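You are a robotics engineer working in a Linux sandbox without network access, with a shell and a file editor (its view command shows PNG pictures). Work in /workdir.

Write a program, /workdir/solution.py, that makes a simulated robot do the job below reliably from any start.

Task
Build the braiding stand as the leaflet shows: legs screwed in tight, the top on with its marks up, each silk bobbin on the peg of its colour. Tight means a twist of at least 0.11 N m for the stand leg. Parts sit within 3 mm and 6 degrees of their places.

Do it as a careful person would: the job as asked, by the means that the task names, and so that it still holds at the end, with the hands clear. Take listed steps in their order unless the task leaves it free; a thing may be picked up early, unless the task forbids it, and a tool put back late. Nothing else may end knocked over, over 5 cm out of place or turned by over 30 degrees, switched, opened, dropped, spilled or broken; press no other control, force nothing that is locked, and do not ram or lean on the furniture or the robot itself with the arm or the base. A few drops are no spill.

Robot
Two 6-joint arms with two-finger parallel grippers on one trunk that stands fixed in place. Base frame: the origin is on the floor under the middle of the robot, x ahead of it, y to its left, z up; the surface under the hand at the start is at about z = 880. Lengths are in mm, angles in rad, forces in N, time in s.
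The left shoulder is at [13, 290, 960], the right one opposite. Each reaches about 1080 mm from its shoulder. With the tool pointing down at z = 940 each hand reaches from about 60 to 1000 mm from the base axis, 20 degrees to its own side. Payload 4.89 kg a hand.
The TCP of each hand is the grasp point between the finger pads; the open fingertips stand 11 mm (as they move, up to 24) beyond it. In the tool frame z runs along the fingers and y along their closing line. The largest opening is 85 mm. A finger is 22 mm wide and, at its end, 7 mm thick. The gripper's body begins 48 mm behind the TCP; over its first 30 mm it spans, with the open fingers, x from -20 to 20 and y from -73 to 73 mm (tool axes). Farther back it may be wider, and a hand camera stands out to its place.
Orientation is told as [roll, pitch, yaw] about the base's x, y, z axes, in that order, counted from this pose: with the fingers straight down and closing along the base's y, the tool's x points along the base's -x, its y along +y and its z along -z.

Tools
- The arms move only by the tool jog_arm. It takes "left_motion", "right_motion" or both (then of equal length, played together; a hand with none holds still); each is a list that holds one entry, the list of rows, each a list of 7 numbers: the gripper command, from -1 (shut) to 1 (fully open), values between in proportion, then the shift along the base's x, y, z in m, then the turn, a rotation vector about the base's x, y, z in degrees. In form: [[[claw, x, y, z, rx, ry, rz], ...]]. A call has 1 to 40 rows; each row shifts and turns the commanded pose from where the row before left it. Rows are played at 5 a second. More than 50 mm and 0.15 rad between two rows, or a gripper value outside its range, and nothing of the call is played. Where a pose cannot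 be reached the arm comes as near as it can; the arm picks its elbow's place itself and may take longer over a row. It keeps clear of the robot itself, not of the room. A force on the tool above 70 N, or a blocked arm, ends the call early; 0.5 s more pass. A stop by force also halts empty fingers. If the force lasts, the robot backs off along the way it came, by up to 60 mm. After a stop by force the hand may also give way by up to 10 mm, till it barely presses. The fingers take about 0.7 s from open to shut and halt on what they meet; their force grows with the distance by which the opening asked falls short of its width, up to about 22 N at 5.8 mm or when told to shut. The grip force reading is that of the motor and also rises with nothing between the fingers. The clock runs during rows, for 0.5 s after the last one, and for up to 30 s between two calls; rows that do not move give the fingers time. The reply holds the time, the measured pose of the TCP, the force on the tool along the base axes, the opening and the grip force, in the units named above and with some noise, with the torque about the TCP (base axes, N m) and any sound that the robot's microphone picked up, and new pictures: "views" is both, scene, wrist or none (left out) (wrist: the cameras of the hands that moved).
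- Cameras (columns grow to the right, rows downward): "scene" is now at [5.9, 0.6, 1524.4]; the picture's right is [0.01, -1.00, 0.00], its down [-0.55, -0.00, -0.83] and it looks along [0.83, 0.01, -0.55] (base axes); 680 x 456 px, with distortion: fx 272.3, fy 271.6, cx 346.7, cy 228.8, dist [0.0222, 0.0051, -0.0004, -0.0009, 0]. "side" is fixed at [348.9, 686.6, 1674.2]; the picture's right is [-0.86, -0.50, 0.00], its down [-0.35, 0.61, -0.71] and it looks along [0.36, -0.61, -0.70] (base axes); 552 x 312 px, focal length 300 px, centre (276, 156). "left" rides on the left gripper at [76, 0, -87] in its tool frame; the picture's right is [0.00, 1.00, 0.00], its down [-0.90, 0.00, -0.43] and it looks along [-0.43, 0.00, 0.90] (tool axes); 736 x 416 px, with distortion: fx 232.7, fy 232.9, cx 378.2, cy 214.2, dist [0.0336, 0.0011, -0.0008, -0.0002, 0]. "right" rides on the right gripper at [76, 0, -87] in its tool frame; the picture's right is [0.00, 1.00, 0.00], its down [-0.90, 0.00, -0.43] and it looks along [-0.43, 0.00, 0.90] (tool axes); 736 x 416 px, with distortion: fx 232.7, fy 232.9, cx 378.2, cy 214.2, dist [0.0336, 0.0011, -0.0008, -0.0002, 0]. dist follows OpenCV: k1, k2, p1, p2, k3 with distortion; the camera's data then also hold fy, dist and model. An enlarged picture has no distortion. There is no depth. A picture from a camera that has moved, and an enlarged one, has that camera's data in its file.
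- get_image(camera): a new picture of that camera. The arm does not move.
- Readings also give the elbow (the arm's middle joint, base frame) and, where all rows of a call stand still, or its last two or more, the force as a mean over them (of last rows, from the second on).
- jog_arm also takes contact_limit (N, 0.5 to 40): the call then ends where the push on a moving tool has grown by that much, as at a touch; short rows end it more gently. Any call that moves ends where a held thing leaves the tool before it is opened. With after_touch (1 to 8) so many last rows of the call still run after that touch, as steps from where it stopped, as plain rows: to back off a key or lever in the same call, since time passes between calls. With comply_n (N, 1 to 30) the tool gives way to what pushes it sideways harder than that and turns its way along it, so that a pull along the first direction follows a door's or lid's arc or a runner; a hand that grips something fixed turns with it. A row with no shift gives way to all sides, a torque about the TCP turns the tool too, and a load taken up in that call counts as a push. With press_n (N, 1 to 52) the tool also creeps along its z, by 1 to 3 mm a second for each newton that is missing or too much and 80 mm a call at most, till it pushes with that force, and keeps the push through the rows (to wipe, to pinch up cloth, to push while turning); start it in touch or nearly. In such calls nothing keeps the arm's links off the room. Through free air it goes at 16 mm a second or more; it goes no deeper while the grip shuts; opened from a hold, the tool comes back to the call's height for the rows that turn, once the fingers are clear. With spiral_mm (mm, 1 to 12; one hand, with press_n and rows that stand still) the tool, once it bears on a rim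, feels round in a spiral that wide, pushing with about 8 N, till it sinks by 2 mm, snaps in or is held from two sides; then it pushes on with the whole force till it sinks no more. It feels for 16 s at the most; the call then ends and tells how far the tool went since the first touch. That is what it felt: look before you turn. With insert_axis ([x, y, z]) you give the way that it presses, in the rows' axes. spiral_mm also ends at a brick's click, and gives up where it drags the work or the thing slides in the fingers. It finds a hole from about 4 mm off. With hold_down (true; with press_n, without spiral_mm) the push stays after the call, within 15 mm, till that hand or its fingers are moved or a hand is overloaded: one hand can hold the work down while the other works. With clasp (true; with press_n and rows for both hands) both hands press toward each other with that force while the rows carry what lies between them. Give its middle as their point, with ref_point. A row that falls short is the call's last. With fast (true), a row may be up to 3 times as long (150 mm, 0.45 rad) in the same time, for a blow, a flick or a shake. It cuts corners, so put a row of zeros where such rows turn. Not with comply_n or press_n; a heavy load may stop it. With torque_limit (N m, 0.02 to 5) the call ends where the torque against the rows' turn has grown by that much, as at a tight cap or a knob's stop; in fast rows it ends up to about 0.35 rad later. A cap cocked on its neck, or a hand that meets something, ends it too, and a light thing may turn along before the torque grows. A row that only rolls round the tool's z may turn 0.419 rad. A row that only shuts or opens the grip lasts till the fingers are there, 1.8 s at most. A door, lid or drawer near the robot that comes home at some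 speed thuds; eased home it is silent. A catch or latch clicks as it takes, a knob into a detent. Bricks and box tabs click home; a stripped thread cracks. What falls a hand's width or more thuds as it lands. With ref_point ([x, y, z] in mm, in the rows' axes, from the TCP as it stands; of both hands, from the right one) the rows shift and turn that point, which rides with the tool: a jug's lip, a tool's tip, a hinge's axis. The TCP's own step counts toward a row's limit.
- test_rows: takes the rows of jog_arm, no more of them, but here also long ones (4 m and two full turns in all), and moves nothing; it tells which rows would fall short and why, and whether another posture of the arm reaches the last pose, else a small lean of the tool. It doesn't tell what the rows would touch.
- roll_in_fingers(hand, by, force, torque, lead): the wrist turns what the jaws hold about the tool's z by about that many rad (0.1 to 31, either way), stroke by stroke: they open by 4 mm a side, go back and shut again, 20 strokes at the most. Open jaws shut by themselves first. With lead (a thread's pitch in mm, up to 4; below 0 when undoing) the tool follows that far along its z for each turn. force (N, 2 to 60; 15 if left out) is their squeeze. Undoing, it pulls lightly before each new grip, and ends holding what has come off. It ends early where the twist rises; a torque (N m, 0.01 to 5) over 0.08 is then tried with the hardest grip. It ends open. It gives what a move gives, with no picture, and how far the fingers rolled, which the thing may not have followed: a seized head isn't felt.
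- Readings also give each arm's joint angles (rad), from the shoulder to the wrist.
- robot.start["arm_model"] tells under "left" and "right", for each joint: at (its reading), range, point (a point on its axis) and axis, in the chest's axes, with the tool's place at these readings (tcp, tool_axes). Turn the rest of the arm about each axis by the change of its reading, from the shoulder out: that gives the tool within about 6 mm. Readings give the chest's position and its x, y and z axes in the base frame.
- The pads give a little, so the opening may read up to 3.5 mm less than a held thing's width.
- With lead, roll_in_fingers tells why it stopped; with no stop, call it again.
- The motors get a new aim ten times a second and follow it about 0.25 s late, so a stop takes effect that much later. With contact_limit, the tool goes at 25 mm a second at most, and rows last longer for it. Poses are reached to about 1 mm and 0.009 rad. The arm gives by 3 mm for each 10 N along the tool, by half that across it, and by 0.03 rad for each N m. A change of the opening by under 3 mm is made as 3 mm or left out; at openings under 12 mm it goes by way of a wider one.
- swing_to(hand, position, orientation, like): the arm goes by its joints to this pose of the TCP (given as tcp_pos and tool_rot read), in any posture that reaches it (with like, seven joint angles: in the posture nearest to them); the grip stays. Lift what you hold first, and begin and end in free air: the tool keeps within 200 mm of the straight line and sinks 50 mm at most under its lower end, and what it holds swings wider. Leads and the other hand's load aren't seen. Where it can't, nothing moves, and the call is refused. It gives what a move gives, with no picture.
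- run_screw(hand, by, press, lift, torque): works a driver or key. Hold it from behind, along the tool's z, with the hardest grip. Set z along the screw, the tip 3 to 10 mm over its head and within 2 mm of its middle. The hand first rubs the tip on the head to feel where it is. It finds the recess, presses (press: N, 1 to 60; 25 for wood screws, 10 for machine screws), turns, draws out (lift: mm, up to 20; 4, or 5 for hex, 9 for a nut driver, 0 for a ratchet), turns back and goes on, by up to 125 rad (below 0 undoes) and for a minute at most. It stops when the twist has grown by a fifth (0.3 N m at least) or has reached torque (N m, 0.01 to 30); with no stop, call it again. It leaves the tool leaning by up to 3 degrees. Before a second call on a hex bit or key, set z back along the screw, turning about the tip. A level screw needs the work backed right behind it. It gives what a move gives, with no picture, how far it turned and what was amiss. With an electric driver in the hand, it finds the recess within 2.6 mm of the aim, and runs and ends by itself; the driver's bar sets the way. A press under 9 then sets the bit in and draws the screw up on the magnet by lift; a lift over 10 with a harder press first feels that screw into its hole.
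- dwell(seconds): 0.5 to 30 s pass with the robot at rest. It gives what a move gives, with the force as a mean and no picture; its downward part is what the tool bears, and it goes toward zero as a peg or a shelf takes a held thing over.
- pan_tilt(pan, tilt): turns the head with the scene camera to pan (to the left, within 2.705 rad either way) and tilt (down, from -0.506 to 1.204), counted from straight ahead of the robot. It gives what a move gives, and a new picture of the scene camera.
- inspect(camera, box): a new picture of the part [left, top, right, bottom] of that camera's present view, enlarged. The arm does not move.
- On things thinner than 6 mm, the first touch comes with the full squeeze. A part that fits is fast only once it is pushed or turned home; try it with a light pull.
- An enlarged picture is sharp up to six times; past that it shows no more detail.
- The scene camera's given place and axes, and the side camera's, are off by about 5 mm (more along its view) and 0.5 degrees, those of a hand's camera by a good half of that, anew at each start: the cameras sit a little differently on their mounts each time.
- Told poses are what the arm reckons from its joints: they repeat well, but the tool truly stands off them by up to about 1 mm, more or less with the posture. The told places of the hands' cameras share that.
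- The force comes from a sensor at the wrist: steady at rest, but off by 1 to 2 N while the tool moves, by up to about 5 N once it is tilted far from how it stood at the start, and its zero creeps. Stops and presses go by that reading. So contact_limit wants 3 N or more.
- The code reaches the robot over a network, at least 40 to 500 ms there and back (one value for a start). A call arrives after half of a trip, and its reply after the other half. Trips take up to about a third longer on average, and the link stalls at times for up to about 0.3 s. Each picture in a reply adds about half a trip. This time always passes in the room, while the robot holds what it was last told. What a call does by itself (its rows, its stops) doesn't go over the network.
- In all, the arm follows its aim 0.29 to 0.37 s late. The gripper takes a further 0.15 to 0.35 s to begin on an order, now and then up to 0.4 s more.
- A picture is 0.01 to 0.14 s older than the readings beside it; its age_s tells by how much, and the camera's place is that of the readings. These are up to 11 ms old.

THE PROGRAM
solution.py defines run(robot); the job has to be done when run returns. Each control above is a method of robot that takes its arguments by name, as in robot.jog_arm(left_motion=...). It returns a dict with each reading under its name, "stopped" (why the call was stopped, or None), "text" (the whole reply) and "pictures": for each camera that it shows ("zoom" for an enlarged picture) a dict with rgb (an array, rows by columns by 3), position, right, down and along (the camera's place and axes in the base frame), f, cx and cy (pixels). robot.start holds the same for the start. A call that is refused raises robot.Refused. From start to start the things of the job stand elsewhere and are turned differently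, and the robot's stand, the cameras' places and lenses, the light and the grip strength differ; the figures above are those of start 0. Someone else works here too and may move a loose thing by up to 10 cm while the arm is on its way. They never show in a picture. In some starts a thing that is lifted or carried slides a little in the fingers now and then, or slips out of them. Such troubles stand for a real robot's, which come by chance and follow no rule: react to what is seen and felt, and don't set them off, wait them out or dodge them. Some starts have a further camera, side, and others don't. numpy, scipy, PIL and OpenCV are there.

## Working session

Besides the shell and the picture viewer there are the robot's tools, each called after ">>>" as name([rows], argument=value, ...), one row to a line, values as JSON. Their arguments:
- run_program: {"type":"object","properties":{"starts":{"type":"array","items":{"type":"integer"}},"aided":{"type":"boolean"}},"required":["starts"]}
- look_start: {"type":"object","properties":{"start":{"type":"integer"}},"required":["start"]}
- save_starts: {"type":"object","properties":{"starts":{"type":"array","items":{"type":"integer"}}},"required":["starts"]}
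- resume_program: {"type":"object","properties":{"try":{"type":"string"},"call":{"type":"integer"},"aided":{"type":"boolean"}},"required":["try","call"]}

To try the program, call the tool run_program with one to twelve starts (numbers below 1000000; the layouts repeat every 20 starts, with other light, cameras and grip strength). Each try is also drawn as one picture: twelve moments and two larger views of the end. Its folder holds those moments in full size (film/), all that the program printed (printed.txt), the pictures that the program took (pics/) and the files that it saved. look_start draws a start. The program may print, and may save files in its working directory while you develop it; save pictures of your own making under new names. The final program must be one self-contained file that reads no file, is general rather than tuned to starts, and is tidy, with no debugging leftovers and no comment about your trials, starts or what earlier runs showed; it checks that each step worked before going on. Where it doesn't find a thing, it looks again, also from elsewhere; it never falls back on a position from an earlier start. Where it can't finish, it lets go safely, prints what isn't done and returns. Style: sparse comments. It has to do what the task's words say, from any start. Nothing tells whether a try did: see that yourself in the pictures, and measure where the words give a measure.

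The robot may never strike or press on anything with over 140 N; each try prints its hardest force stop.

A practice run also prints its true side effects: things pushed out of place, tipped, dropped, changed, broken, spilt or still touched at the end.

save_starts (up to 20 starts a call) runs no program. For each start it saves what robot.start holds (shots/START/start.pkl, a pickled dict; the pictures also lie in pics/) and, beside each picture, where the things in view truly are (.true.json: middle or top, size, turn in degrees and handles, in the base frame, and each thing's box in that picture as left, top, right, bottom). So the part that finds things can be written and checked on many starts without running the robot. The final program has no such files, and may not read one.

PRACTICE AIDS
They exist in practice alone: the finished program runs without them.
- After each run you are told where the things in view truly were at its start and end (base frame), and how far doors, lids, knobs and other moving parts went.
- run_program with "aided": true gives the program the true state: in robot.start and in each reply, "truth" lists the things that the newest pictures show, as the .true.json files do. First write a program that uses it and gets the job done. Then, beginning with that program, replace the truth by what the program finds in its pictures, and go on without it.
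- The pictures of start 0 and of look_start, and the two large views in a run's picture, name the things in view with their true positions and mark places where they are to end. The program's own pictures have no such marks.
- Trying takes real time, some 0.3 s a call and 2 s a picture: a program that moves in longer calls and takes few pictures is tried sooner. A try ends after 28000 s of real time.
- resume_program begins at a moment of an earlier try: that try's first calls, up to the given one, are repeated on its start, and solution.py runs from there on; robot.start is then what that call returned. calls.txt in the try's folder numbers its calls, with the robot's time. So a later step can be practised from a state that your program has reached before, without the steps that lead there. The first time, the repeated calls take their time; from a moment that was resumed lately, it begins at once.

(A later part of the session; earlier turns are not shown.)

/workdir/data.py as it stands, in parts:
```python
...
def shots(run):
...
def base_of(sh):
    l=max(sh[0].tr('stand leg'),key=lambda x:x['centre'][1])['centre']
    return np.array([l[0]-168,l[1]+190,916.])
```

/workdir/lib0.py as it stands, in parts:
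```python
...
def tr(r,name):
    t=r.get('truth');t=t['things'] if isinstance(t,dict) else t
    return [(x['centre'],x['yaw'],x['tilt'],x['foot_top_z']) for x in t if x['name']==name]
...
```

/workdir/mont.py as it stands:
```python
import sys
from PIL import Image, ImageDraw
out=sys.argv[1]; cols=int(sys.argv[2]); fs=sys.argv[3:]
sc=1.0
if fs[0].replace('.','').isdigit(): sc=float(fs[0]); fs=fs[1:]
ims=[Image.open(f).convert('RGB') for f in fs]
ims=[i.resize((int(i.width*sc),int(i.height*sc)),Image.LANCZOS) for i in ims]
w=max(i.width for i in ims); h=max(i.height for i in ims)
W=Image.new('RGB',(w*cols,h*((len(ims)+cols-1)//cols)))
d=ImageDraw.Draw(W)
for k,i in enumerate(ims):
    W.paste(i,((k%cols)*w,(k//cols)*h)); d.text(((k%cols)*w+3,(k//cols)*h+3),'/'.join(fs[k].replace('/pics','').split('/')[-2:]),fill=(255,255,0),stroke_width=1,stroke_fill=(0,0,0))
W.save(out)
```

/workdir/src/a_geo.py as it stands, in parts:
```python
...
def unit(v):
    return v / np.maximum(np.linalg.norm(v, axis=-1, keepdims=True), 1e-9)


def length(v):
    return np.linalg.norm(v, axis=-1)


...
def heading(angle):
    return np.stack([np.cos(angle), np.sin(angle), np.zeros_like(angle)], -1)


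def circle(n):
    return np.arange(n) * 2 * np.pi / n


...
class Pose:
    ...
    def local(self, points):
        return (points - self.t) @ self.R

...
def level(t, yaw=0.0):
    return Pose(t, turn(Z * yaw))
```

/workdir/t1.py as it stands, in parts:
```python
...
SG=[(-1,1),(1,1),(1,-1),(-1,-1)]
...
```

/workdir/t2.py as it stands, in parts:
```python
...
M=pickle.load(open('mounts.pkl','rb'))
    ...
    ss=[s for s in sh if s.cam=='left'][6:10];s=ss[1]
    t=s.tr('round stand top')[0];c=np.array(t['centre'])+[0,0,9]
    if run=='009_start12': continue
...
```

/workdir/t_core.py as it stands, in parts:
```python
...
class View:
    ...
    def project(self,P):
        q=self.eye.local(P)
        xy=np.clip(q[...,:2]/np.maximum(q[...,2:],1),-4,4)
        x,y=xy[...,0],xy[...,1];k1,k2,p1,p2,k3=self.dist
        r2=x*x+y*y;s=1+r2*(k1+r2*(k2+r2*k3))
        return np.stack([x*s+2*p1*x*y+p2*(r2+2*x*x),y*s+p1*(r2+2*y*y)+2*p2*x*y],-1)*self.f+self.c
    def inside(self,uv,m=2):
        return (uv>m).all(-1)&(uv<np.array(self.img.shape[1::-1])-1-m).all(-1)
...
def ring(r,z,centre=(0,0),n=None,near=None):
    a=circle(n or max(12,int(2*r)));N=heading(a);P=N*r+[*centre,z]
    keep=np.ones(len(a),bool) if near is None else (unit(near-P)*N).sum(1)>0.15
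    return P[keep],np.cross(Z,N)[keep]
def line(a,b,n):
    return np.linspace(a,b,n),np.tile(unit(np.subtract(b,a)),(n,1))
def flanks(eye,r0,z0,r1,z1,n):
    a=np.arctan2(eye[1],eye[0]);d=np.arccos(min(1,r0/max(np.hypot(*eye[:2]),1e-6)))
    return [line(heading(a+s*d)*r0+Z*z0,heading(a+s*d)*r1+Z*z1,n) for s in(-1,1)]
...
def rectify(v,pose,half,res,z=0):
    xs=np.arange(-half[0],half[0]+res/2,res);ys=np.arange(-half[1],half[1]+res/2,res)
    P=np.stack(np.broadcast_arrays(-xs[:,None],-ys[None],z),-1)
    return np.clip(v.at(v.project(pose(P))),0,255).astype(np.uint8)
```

View /workdir/v/a.png

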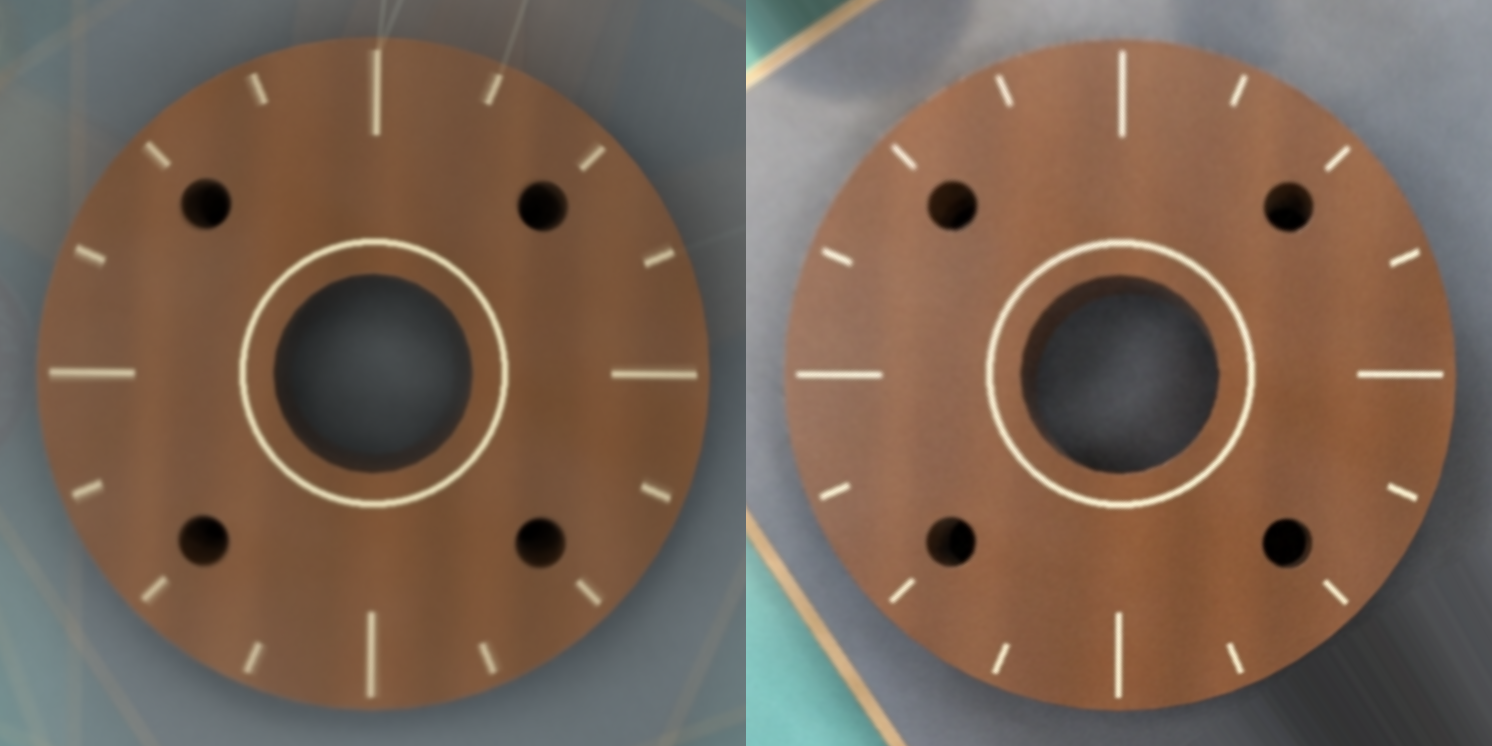

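View /workdir/v/b.png

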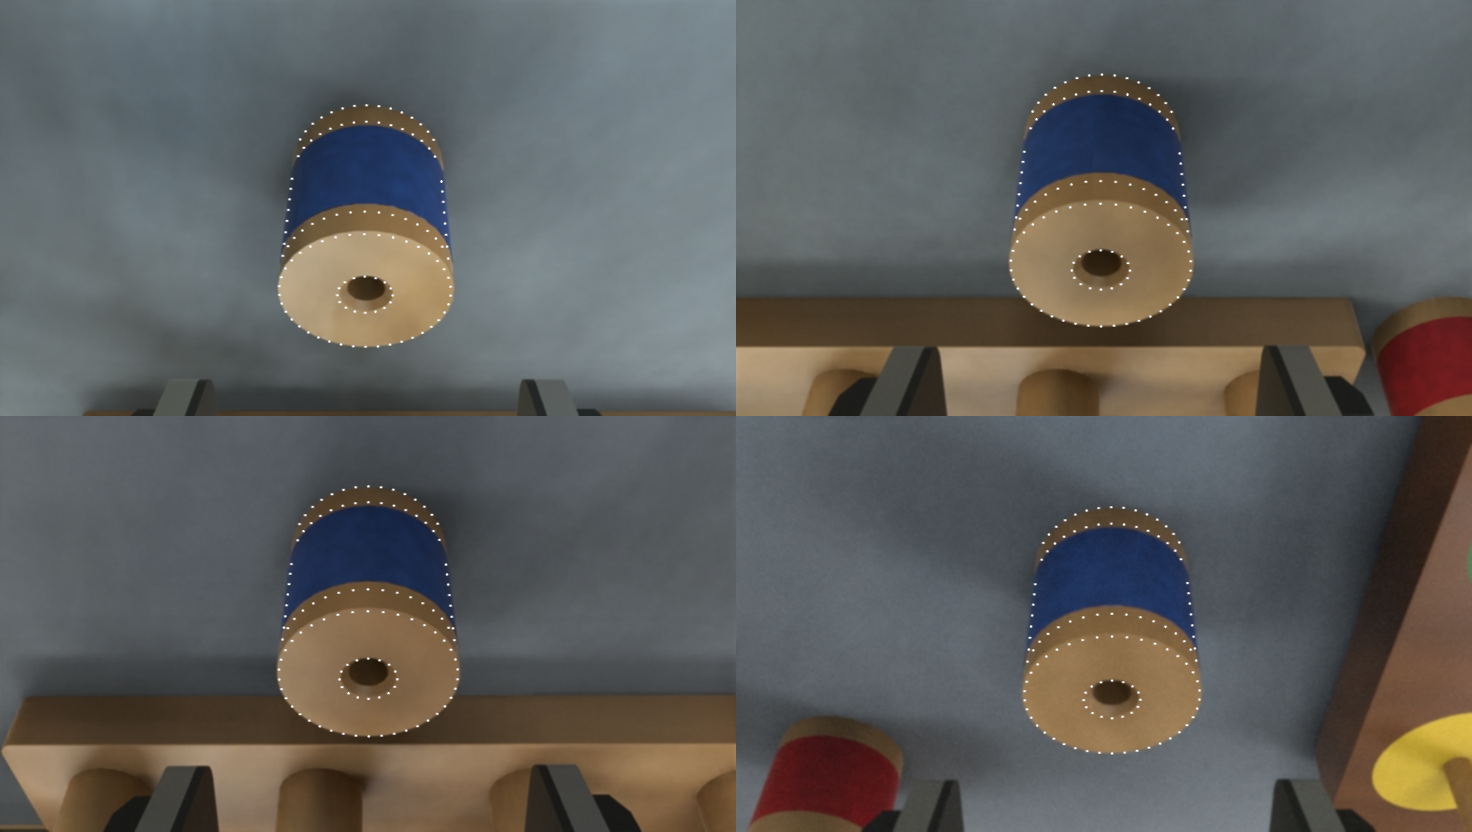

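```bash
cd /workdir && cat > t3.py <<'E'
from t2 import *
G=dict(r=[17.6,17.6,17.6,17.6,5.5],z=[20,13,-13,-20,20],rs=17.6)
def bob_outline(eye):
    s=1 if eye[2]>0 else -1
    return [ring(G['r'][k],G['z'][k]*s,n=40,near=eye if k in(1,2,3) else None) for k in range(5)]+flanks(eye,G['rs'],-12,G['rs'],12,8)
sets=[]
for run in RUNS[3:]:
    sh=shots(run);B=base_of(sh);m,t,_=M[run,'right']
    ss=[s for s in sh if s.cam=='right'][6:10];s=ss[1]
    c=min((np.array(t['centre']) for t in s.tr('silk bobbin')),key=lambda c:length(c-s.tcp))+t-B
    sets.append(([View(s.pic,s.R,m) for s in ss if s.zoom],c))
for it in range(4):
    IB=[];acc={}
    for vs,c in sets:
        p,info=fit(vs,bob_outline,level(c),[5,5,.3,1e-4,1e-4,1e-4],(2,1,.6));IB.append(p.t-c)
        for lab,off,g,w,P,T,ins in info:
            N=unit((P-p.t)*[1,1,0])
            for k in set(lab): acc.setdefault(min(k,5),[]).append((np.c_[(g*N).sum(1),g[:,2]][lab==k],off[lab==k],w[lab==k]))
    for k,a in acc.items():
        A,o,W=map(np.concatenate,zip(*a));x=np.linalg.solve(A.T@(A*W[:,None])+np.eye(2)*5,A.T@(W*o))
        if k<5: G['r'][k]+=x[0]*1.3;G['z'][k]+=x[1]*1.3
        else: G['rs']+=x[0]*1.3
    print({k:np.round(v,2) for k,v in G.items()},np.mean(IB,0),np.std(IB,0))
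# legs: rectified plane through the axis
ims=[]
for run in RUNS[3:7]:
    sh=shots(run);B=base_of(sh);m,t,_=M[run,'right']
    for s in [s for s in sh if s.cam=='right' and s.zoom and s.tcp[2]>1090 and s.tcp[0]>B[0]+150]:
        v=View(s.pic,s.R,m)
        c=min((np.array(t['centre']) for t in s.tr('stand leg')),key=lambda c:length((c-s.tcp)[:2]))+t-B
        d=unit((v.eye.t-c)*[1,1,0]);p=Pose(c,np.array([Z,np.cross(d,Z),d]).T)
        im=rectify(v,p,(100,22),.25);im[::40,:,0]=255;im[:,[40,136]]=255;ims.append(im)
Image.fromarray(np.hstack(ims)).save('v/a.png')
E
python3 t3.py; python3 mont.py v/b.png 2 runs/009_start0/pics/0{64_right,66_zoom,69_right,71_zoom}.png runs/007_start2/pics/0{43,69}_zoom.png
```

```text
{'r': array([17.79, 17.7 , 17.81, 17.66,  5.41]), 'z': array([ 20.  ,  12.44, -12.57, -19.93,  20.  ]), 'rs': np.float64(17.81)} [-0.88  0.08  0.45] [0.22 0.13 0.15]
{'r': array([17.85, 17.73, 17.88, 17.73,  5.38]), 'z': array([ 20.  ,  12.4 , -12.49, -19.88,  20.02]), 'rs': np.float64(17.95)} [-0.77  0.09  0.37] [0.24 0.14 0.17]
{'r': array([17.88, 17.79, 17.94, 17.78,  5.38]), 'z': array([ 20.01,  12.43, -12.46, -19.87,  20.03]), 'rs': np.float64(18.01)} [-0.67  0.09  0.32] [0.24 0.14 0.16]
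{'r': array([17.9 , 17.84, 17.99, 17.83,  5.38]), 'z': array([ 20.02,  12.46, -12.44, -19.87,  20.04]), 'rs': np.float64(18.05)} [-0.58  0.09  0.27] [0.24 0.14 0.16]
```

View /workdir/v/a.png

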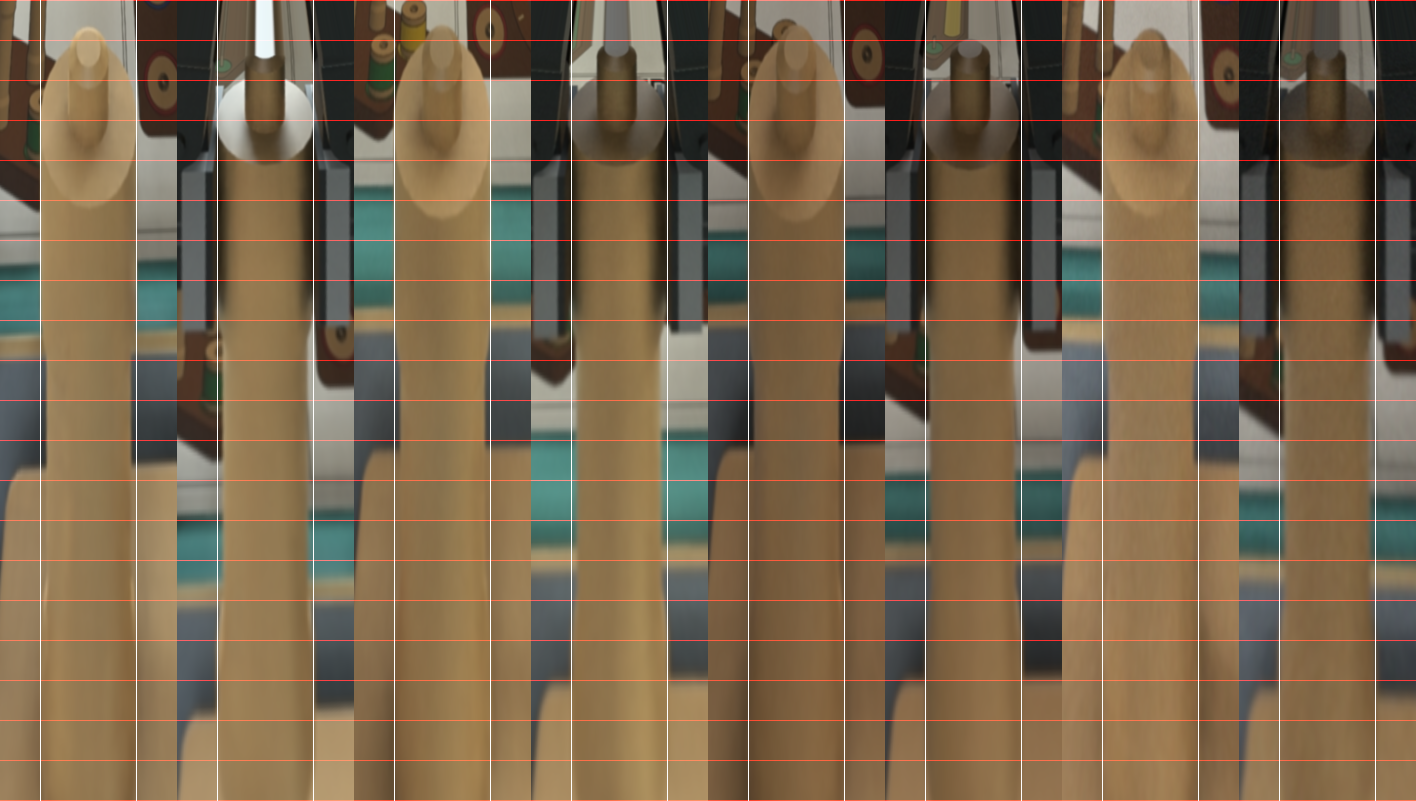

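View /workdir/v/b.png

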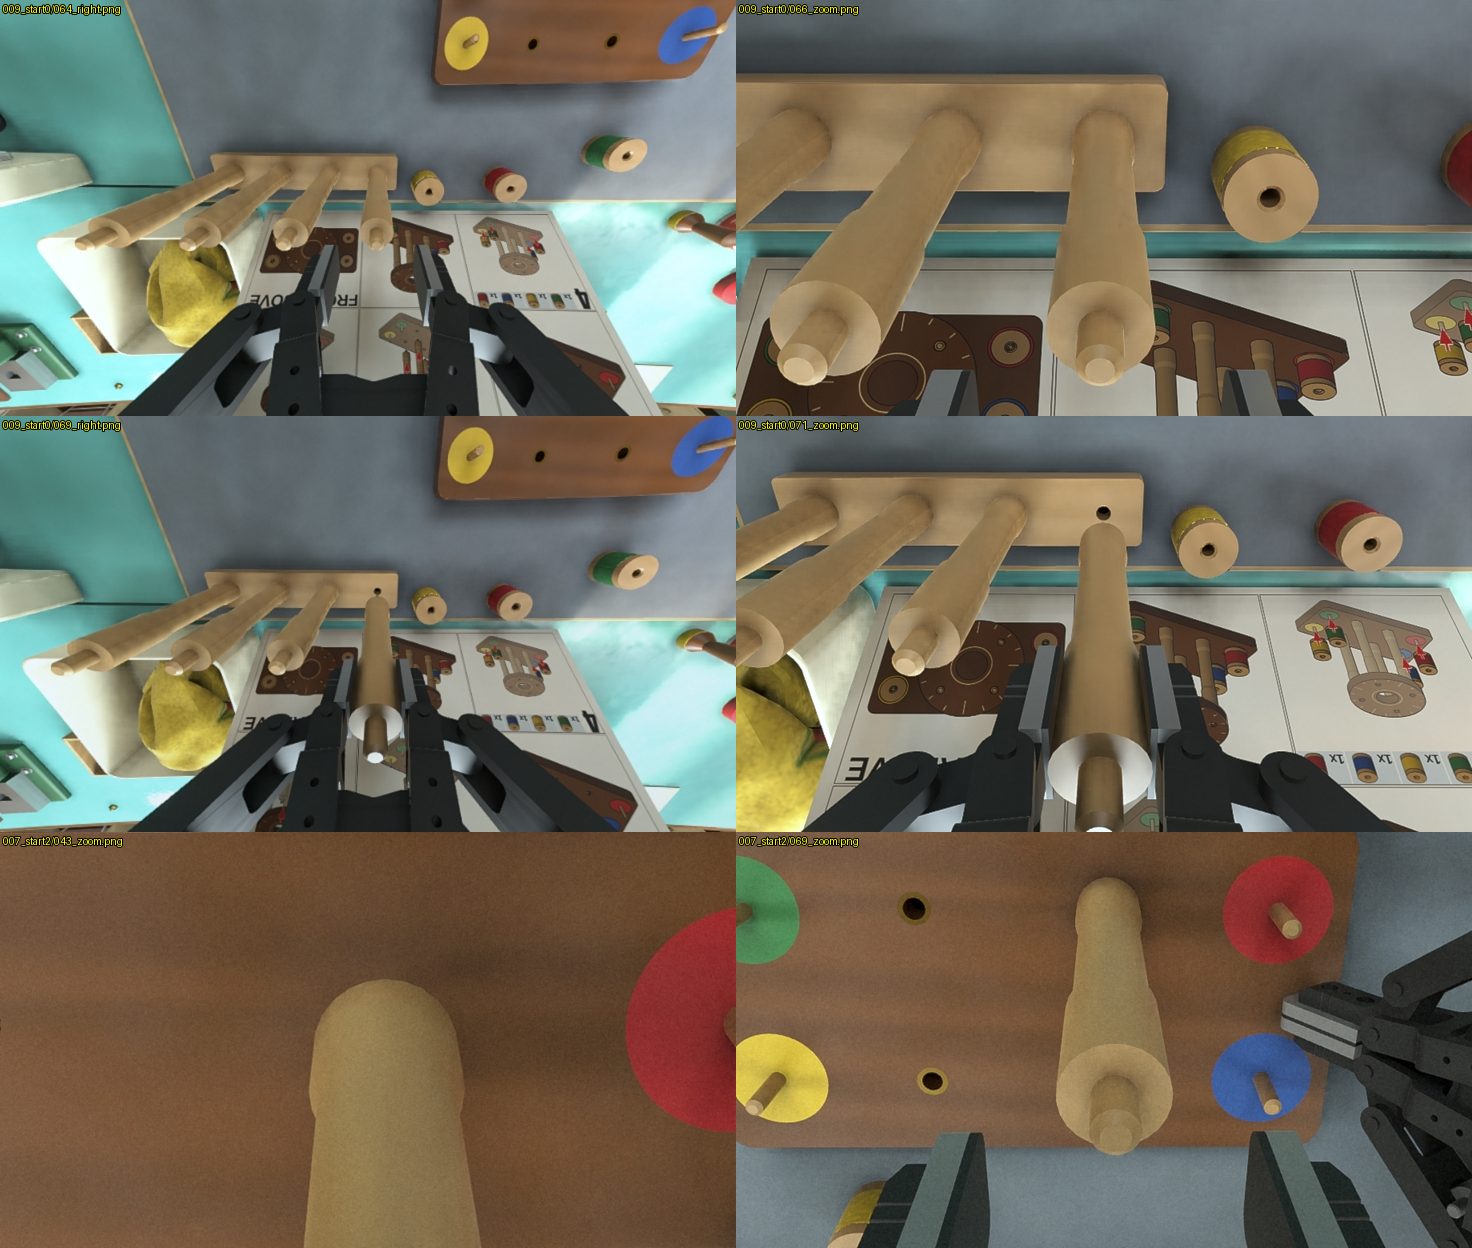

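```bash
cd /workdir && cat > t4.py <<'E'
from t2 import *
import colorsys
rows=[]
def add(name,v,P,N,tag):
    ok=((unit(v.eye.t-P)*N).sum(1)>0.35);uv=v.project(P);ok&=v.inside(uv)&(v.eye.local(P)[:,2]>20)
    if tag[1]!='scene':
        q=v.eye.local(P);ok&=q[:,1]/q[:,2]<0.15
    if ok.sum()>=3: rows.append((name,tag,np.median(v.at(uv[ok]),0)))
for run in RUNS[3:]:
    sh=shots(run);B=base_of(sh);ms=np.zeros(6)
    vs=[View(s.pic) for s in sh[1:4]]
    fit(vs[1:2],base_outline,level(B),[.01]*3+[1e-5]*3,(25,16,10,6,4,2,1),ms,msig=(8,8,8,.01,.01,.01))
    for s in sh:
        if not s.zoom and s.cam=='scene': continue
        if s.n>36 : continue
        v=View(s.pic,s.R,ms if s.cam=='scene' else M[run,s.cam][0]);tag=(run,s.cam)
        a=heading(circle(24));U=np.tile(Z,(24,1))
        for k,(i,j) in enumerate(SG): add('disc%d'%k,v,B+[36*i,102*j,0]+a*15,U,tag)
        for d in((0,0),(0,60),(0,-60)): add('dark',v,B+[*d,0]+a*15,U,tag)
        t=s.tr('round stand top')[0]
        add('dark',v,np.array(t['centre'])+[0,0,9]+a*40,U,tag)
        for t in s.tr('silk bobbin'):
            if t['tilt']>5: continue
            c=np.array(t['centre']);add('silk',v,c+a*18,a,tag);add('light',v,c+a*12+[0,0,20],U,tag)
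        for t in s.tr('stand leg'):
            c=np.array(t['centre']);add('leg',v,c+a*11+Z*np.linspace(-40,40,24)[::-1,None][np.arange(24)*7%24],a,tag)
        add('board',v,B+[-30,-250,-24]+a*15,U,tag);add('board',v,B+[-30,190,-24]+a*15,U,tag);add('table',v,B+[-120,0,-36]+a*15,U,tag)
pickle.dump(rows,open('cols.pkl','wb'))
im=np.full((900,1400,3),255,np.uint8)
for x in range(0,360,20): cv2.line(im,(int(x*3.8)+10,0),(int(x*3.8)+10,900),(220,220,220));cv2.putText(im,str(x-40),(int(x*3.8)+10,890),0,.4,(0,0,0))
for y in range(11): cv2.line(im,(0,860-85*y),(1400,860-85*y),(220,220,220));cv2.putText(im,'%.1f'%(y/10),(0,860-85*y),0,.4,(0,0,0))
C={'dark':(90,40,0),'light':(255,150,0),'leg':(255,0,255),'board':(120,120,120),'table':(0,200,200),'silk':(0,0,0),'disc0':(255,0,0),'disc1':(0,0,255),'disc2':(200,200,0),'disc3':(0,200,0)}
for n,tag,c in rows:
    h,s,val=colorsys.rgb_to_hsv(*c/255);cv2.circle(im,(int(((h*360+40)%360)*3.8)+10,int(860-850*s)),2,C[n],-1 if tag[1]!='scene' else 1)
Image.fromarray(im).save('v/a.png')
E
python3 t4.py
```

```text
(no output)
```

View /workdir/v/a.png

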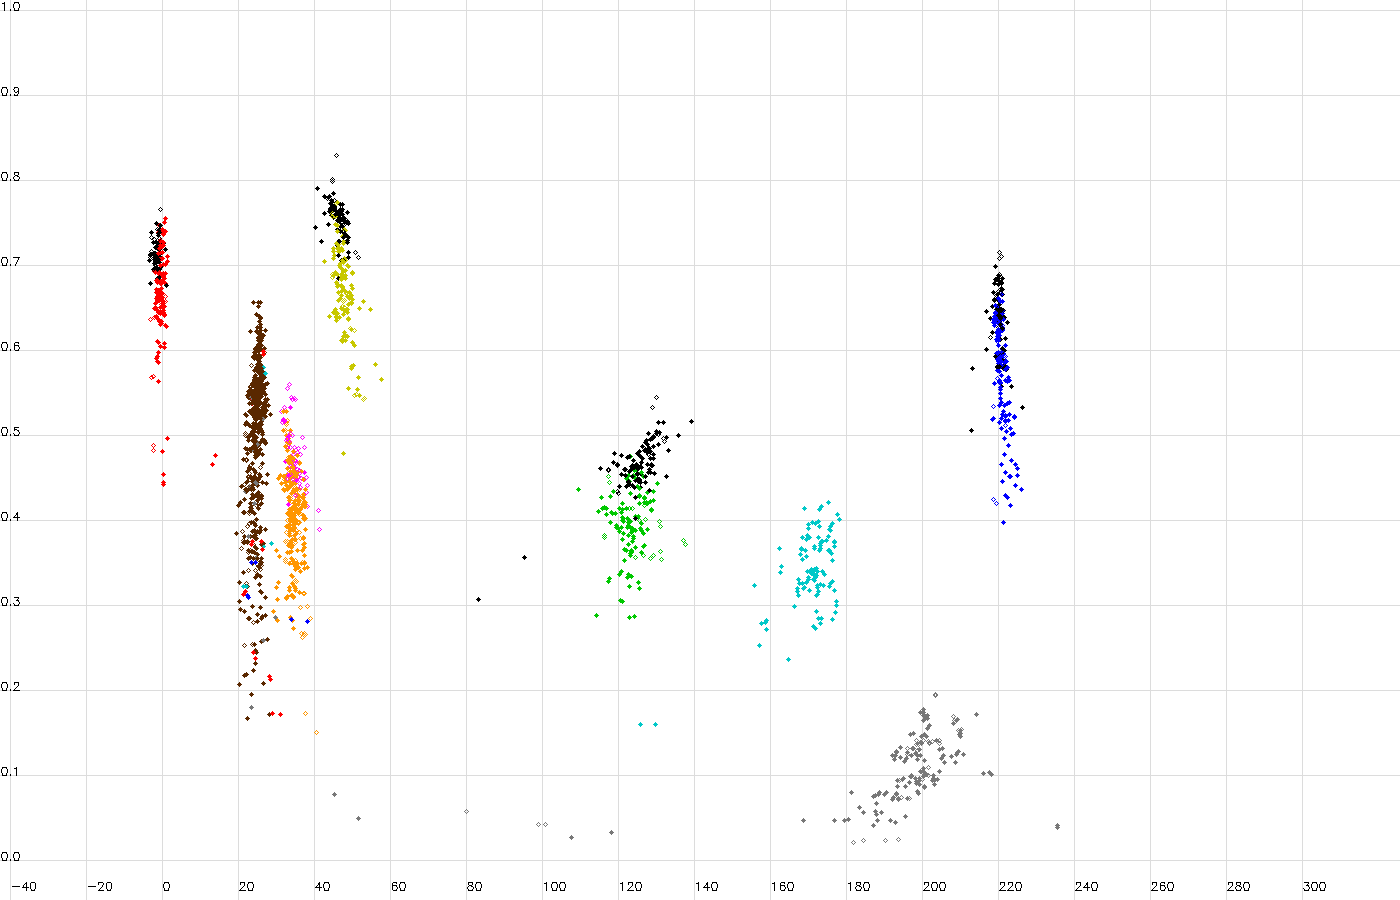

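```bash
cd /workdir && python3 mont.py v/a.png 3 0.7 $(for s in 9 10 11 13 15 16; do ls runs/009_start$s/pics/*.png | tail -3 | head -1;  done) $(for s in 9 10 11 13 15 19; do ls runs/009_start$s/pics/*.png | tail -2 | sed -n "$([ $s = 10 -o $s = 11 ] && echo 1 || echo 2)p";  done)
```

```text
(no output)
```

View /workdir/v/a.png

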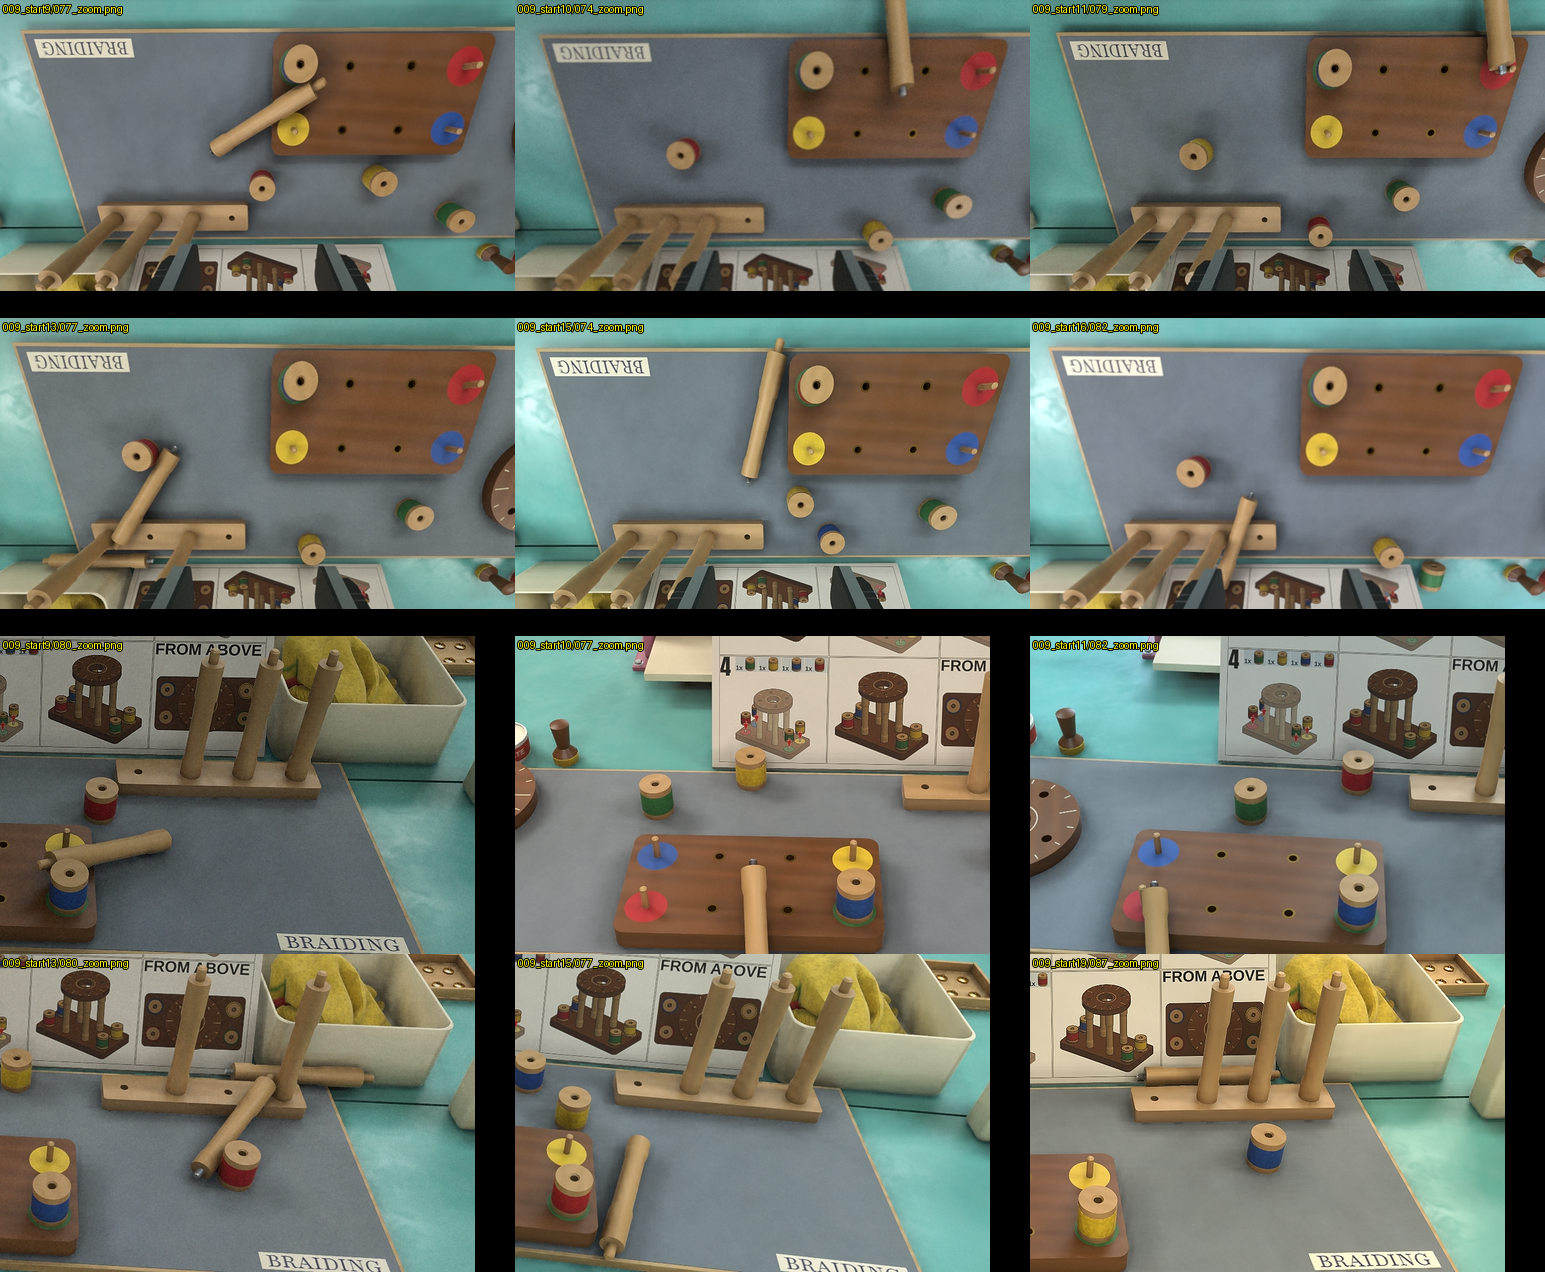

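```bash
cd /workdir && cat > t5.py <<'E'
from t2 import *
ims=[]
for run,z in (('009_start10',910),('009_start11',892)):
    sh=shots(run);B=base_of(sh);m,t,_=M[run,'right']
    s=[s for s in sh if s.cam=='right' and s.zoom][-1]
    v=View(s.pic,s.R,m);c=t+[68,-200,0];c[2]=z+t[2]-916
    im=rectify(v,level(c),(180,280),.4)
    im[::50,:,0]=255;im[:,::50,0]=255;im[450]=255;im[:,700]=255;ims.append(im)
Image.fromarray(np.vstack([ims[0][:420],ims[1]])).save('v/a.png')
E
python3 t5.py
```

```text
(no output)
```

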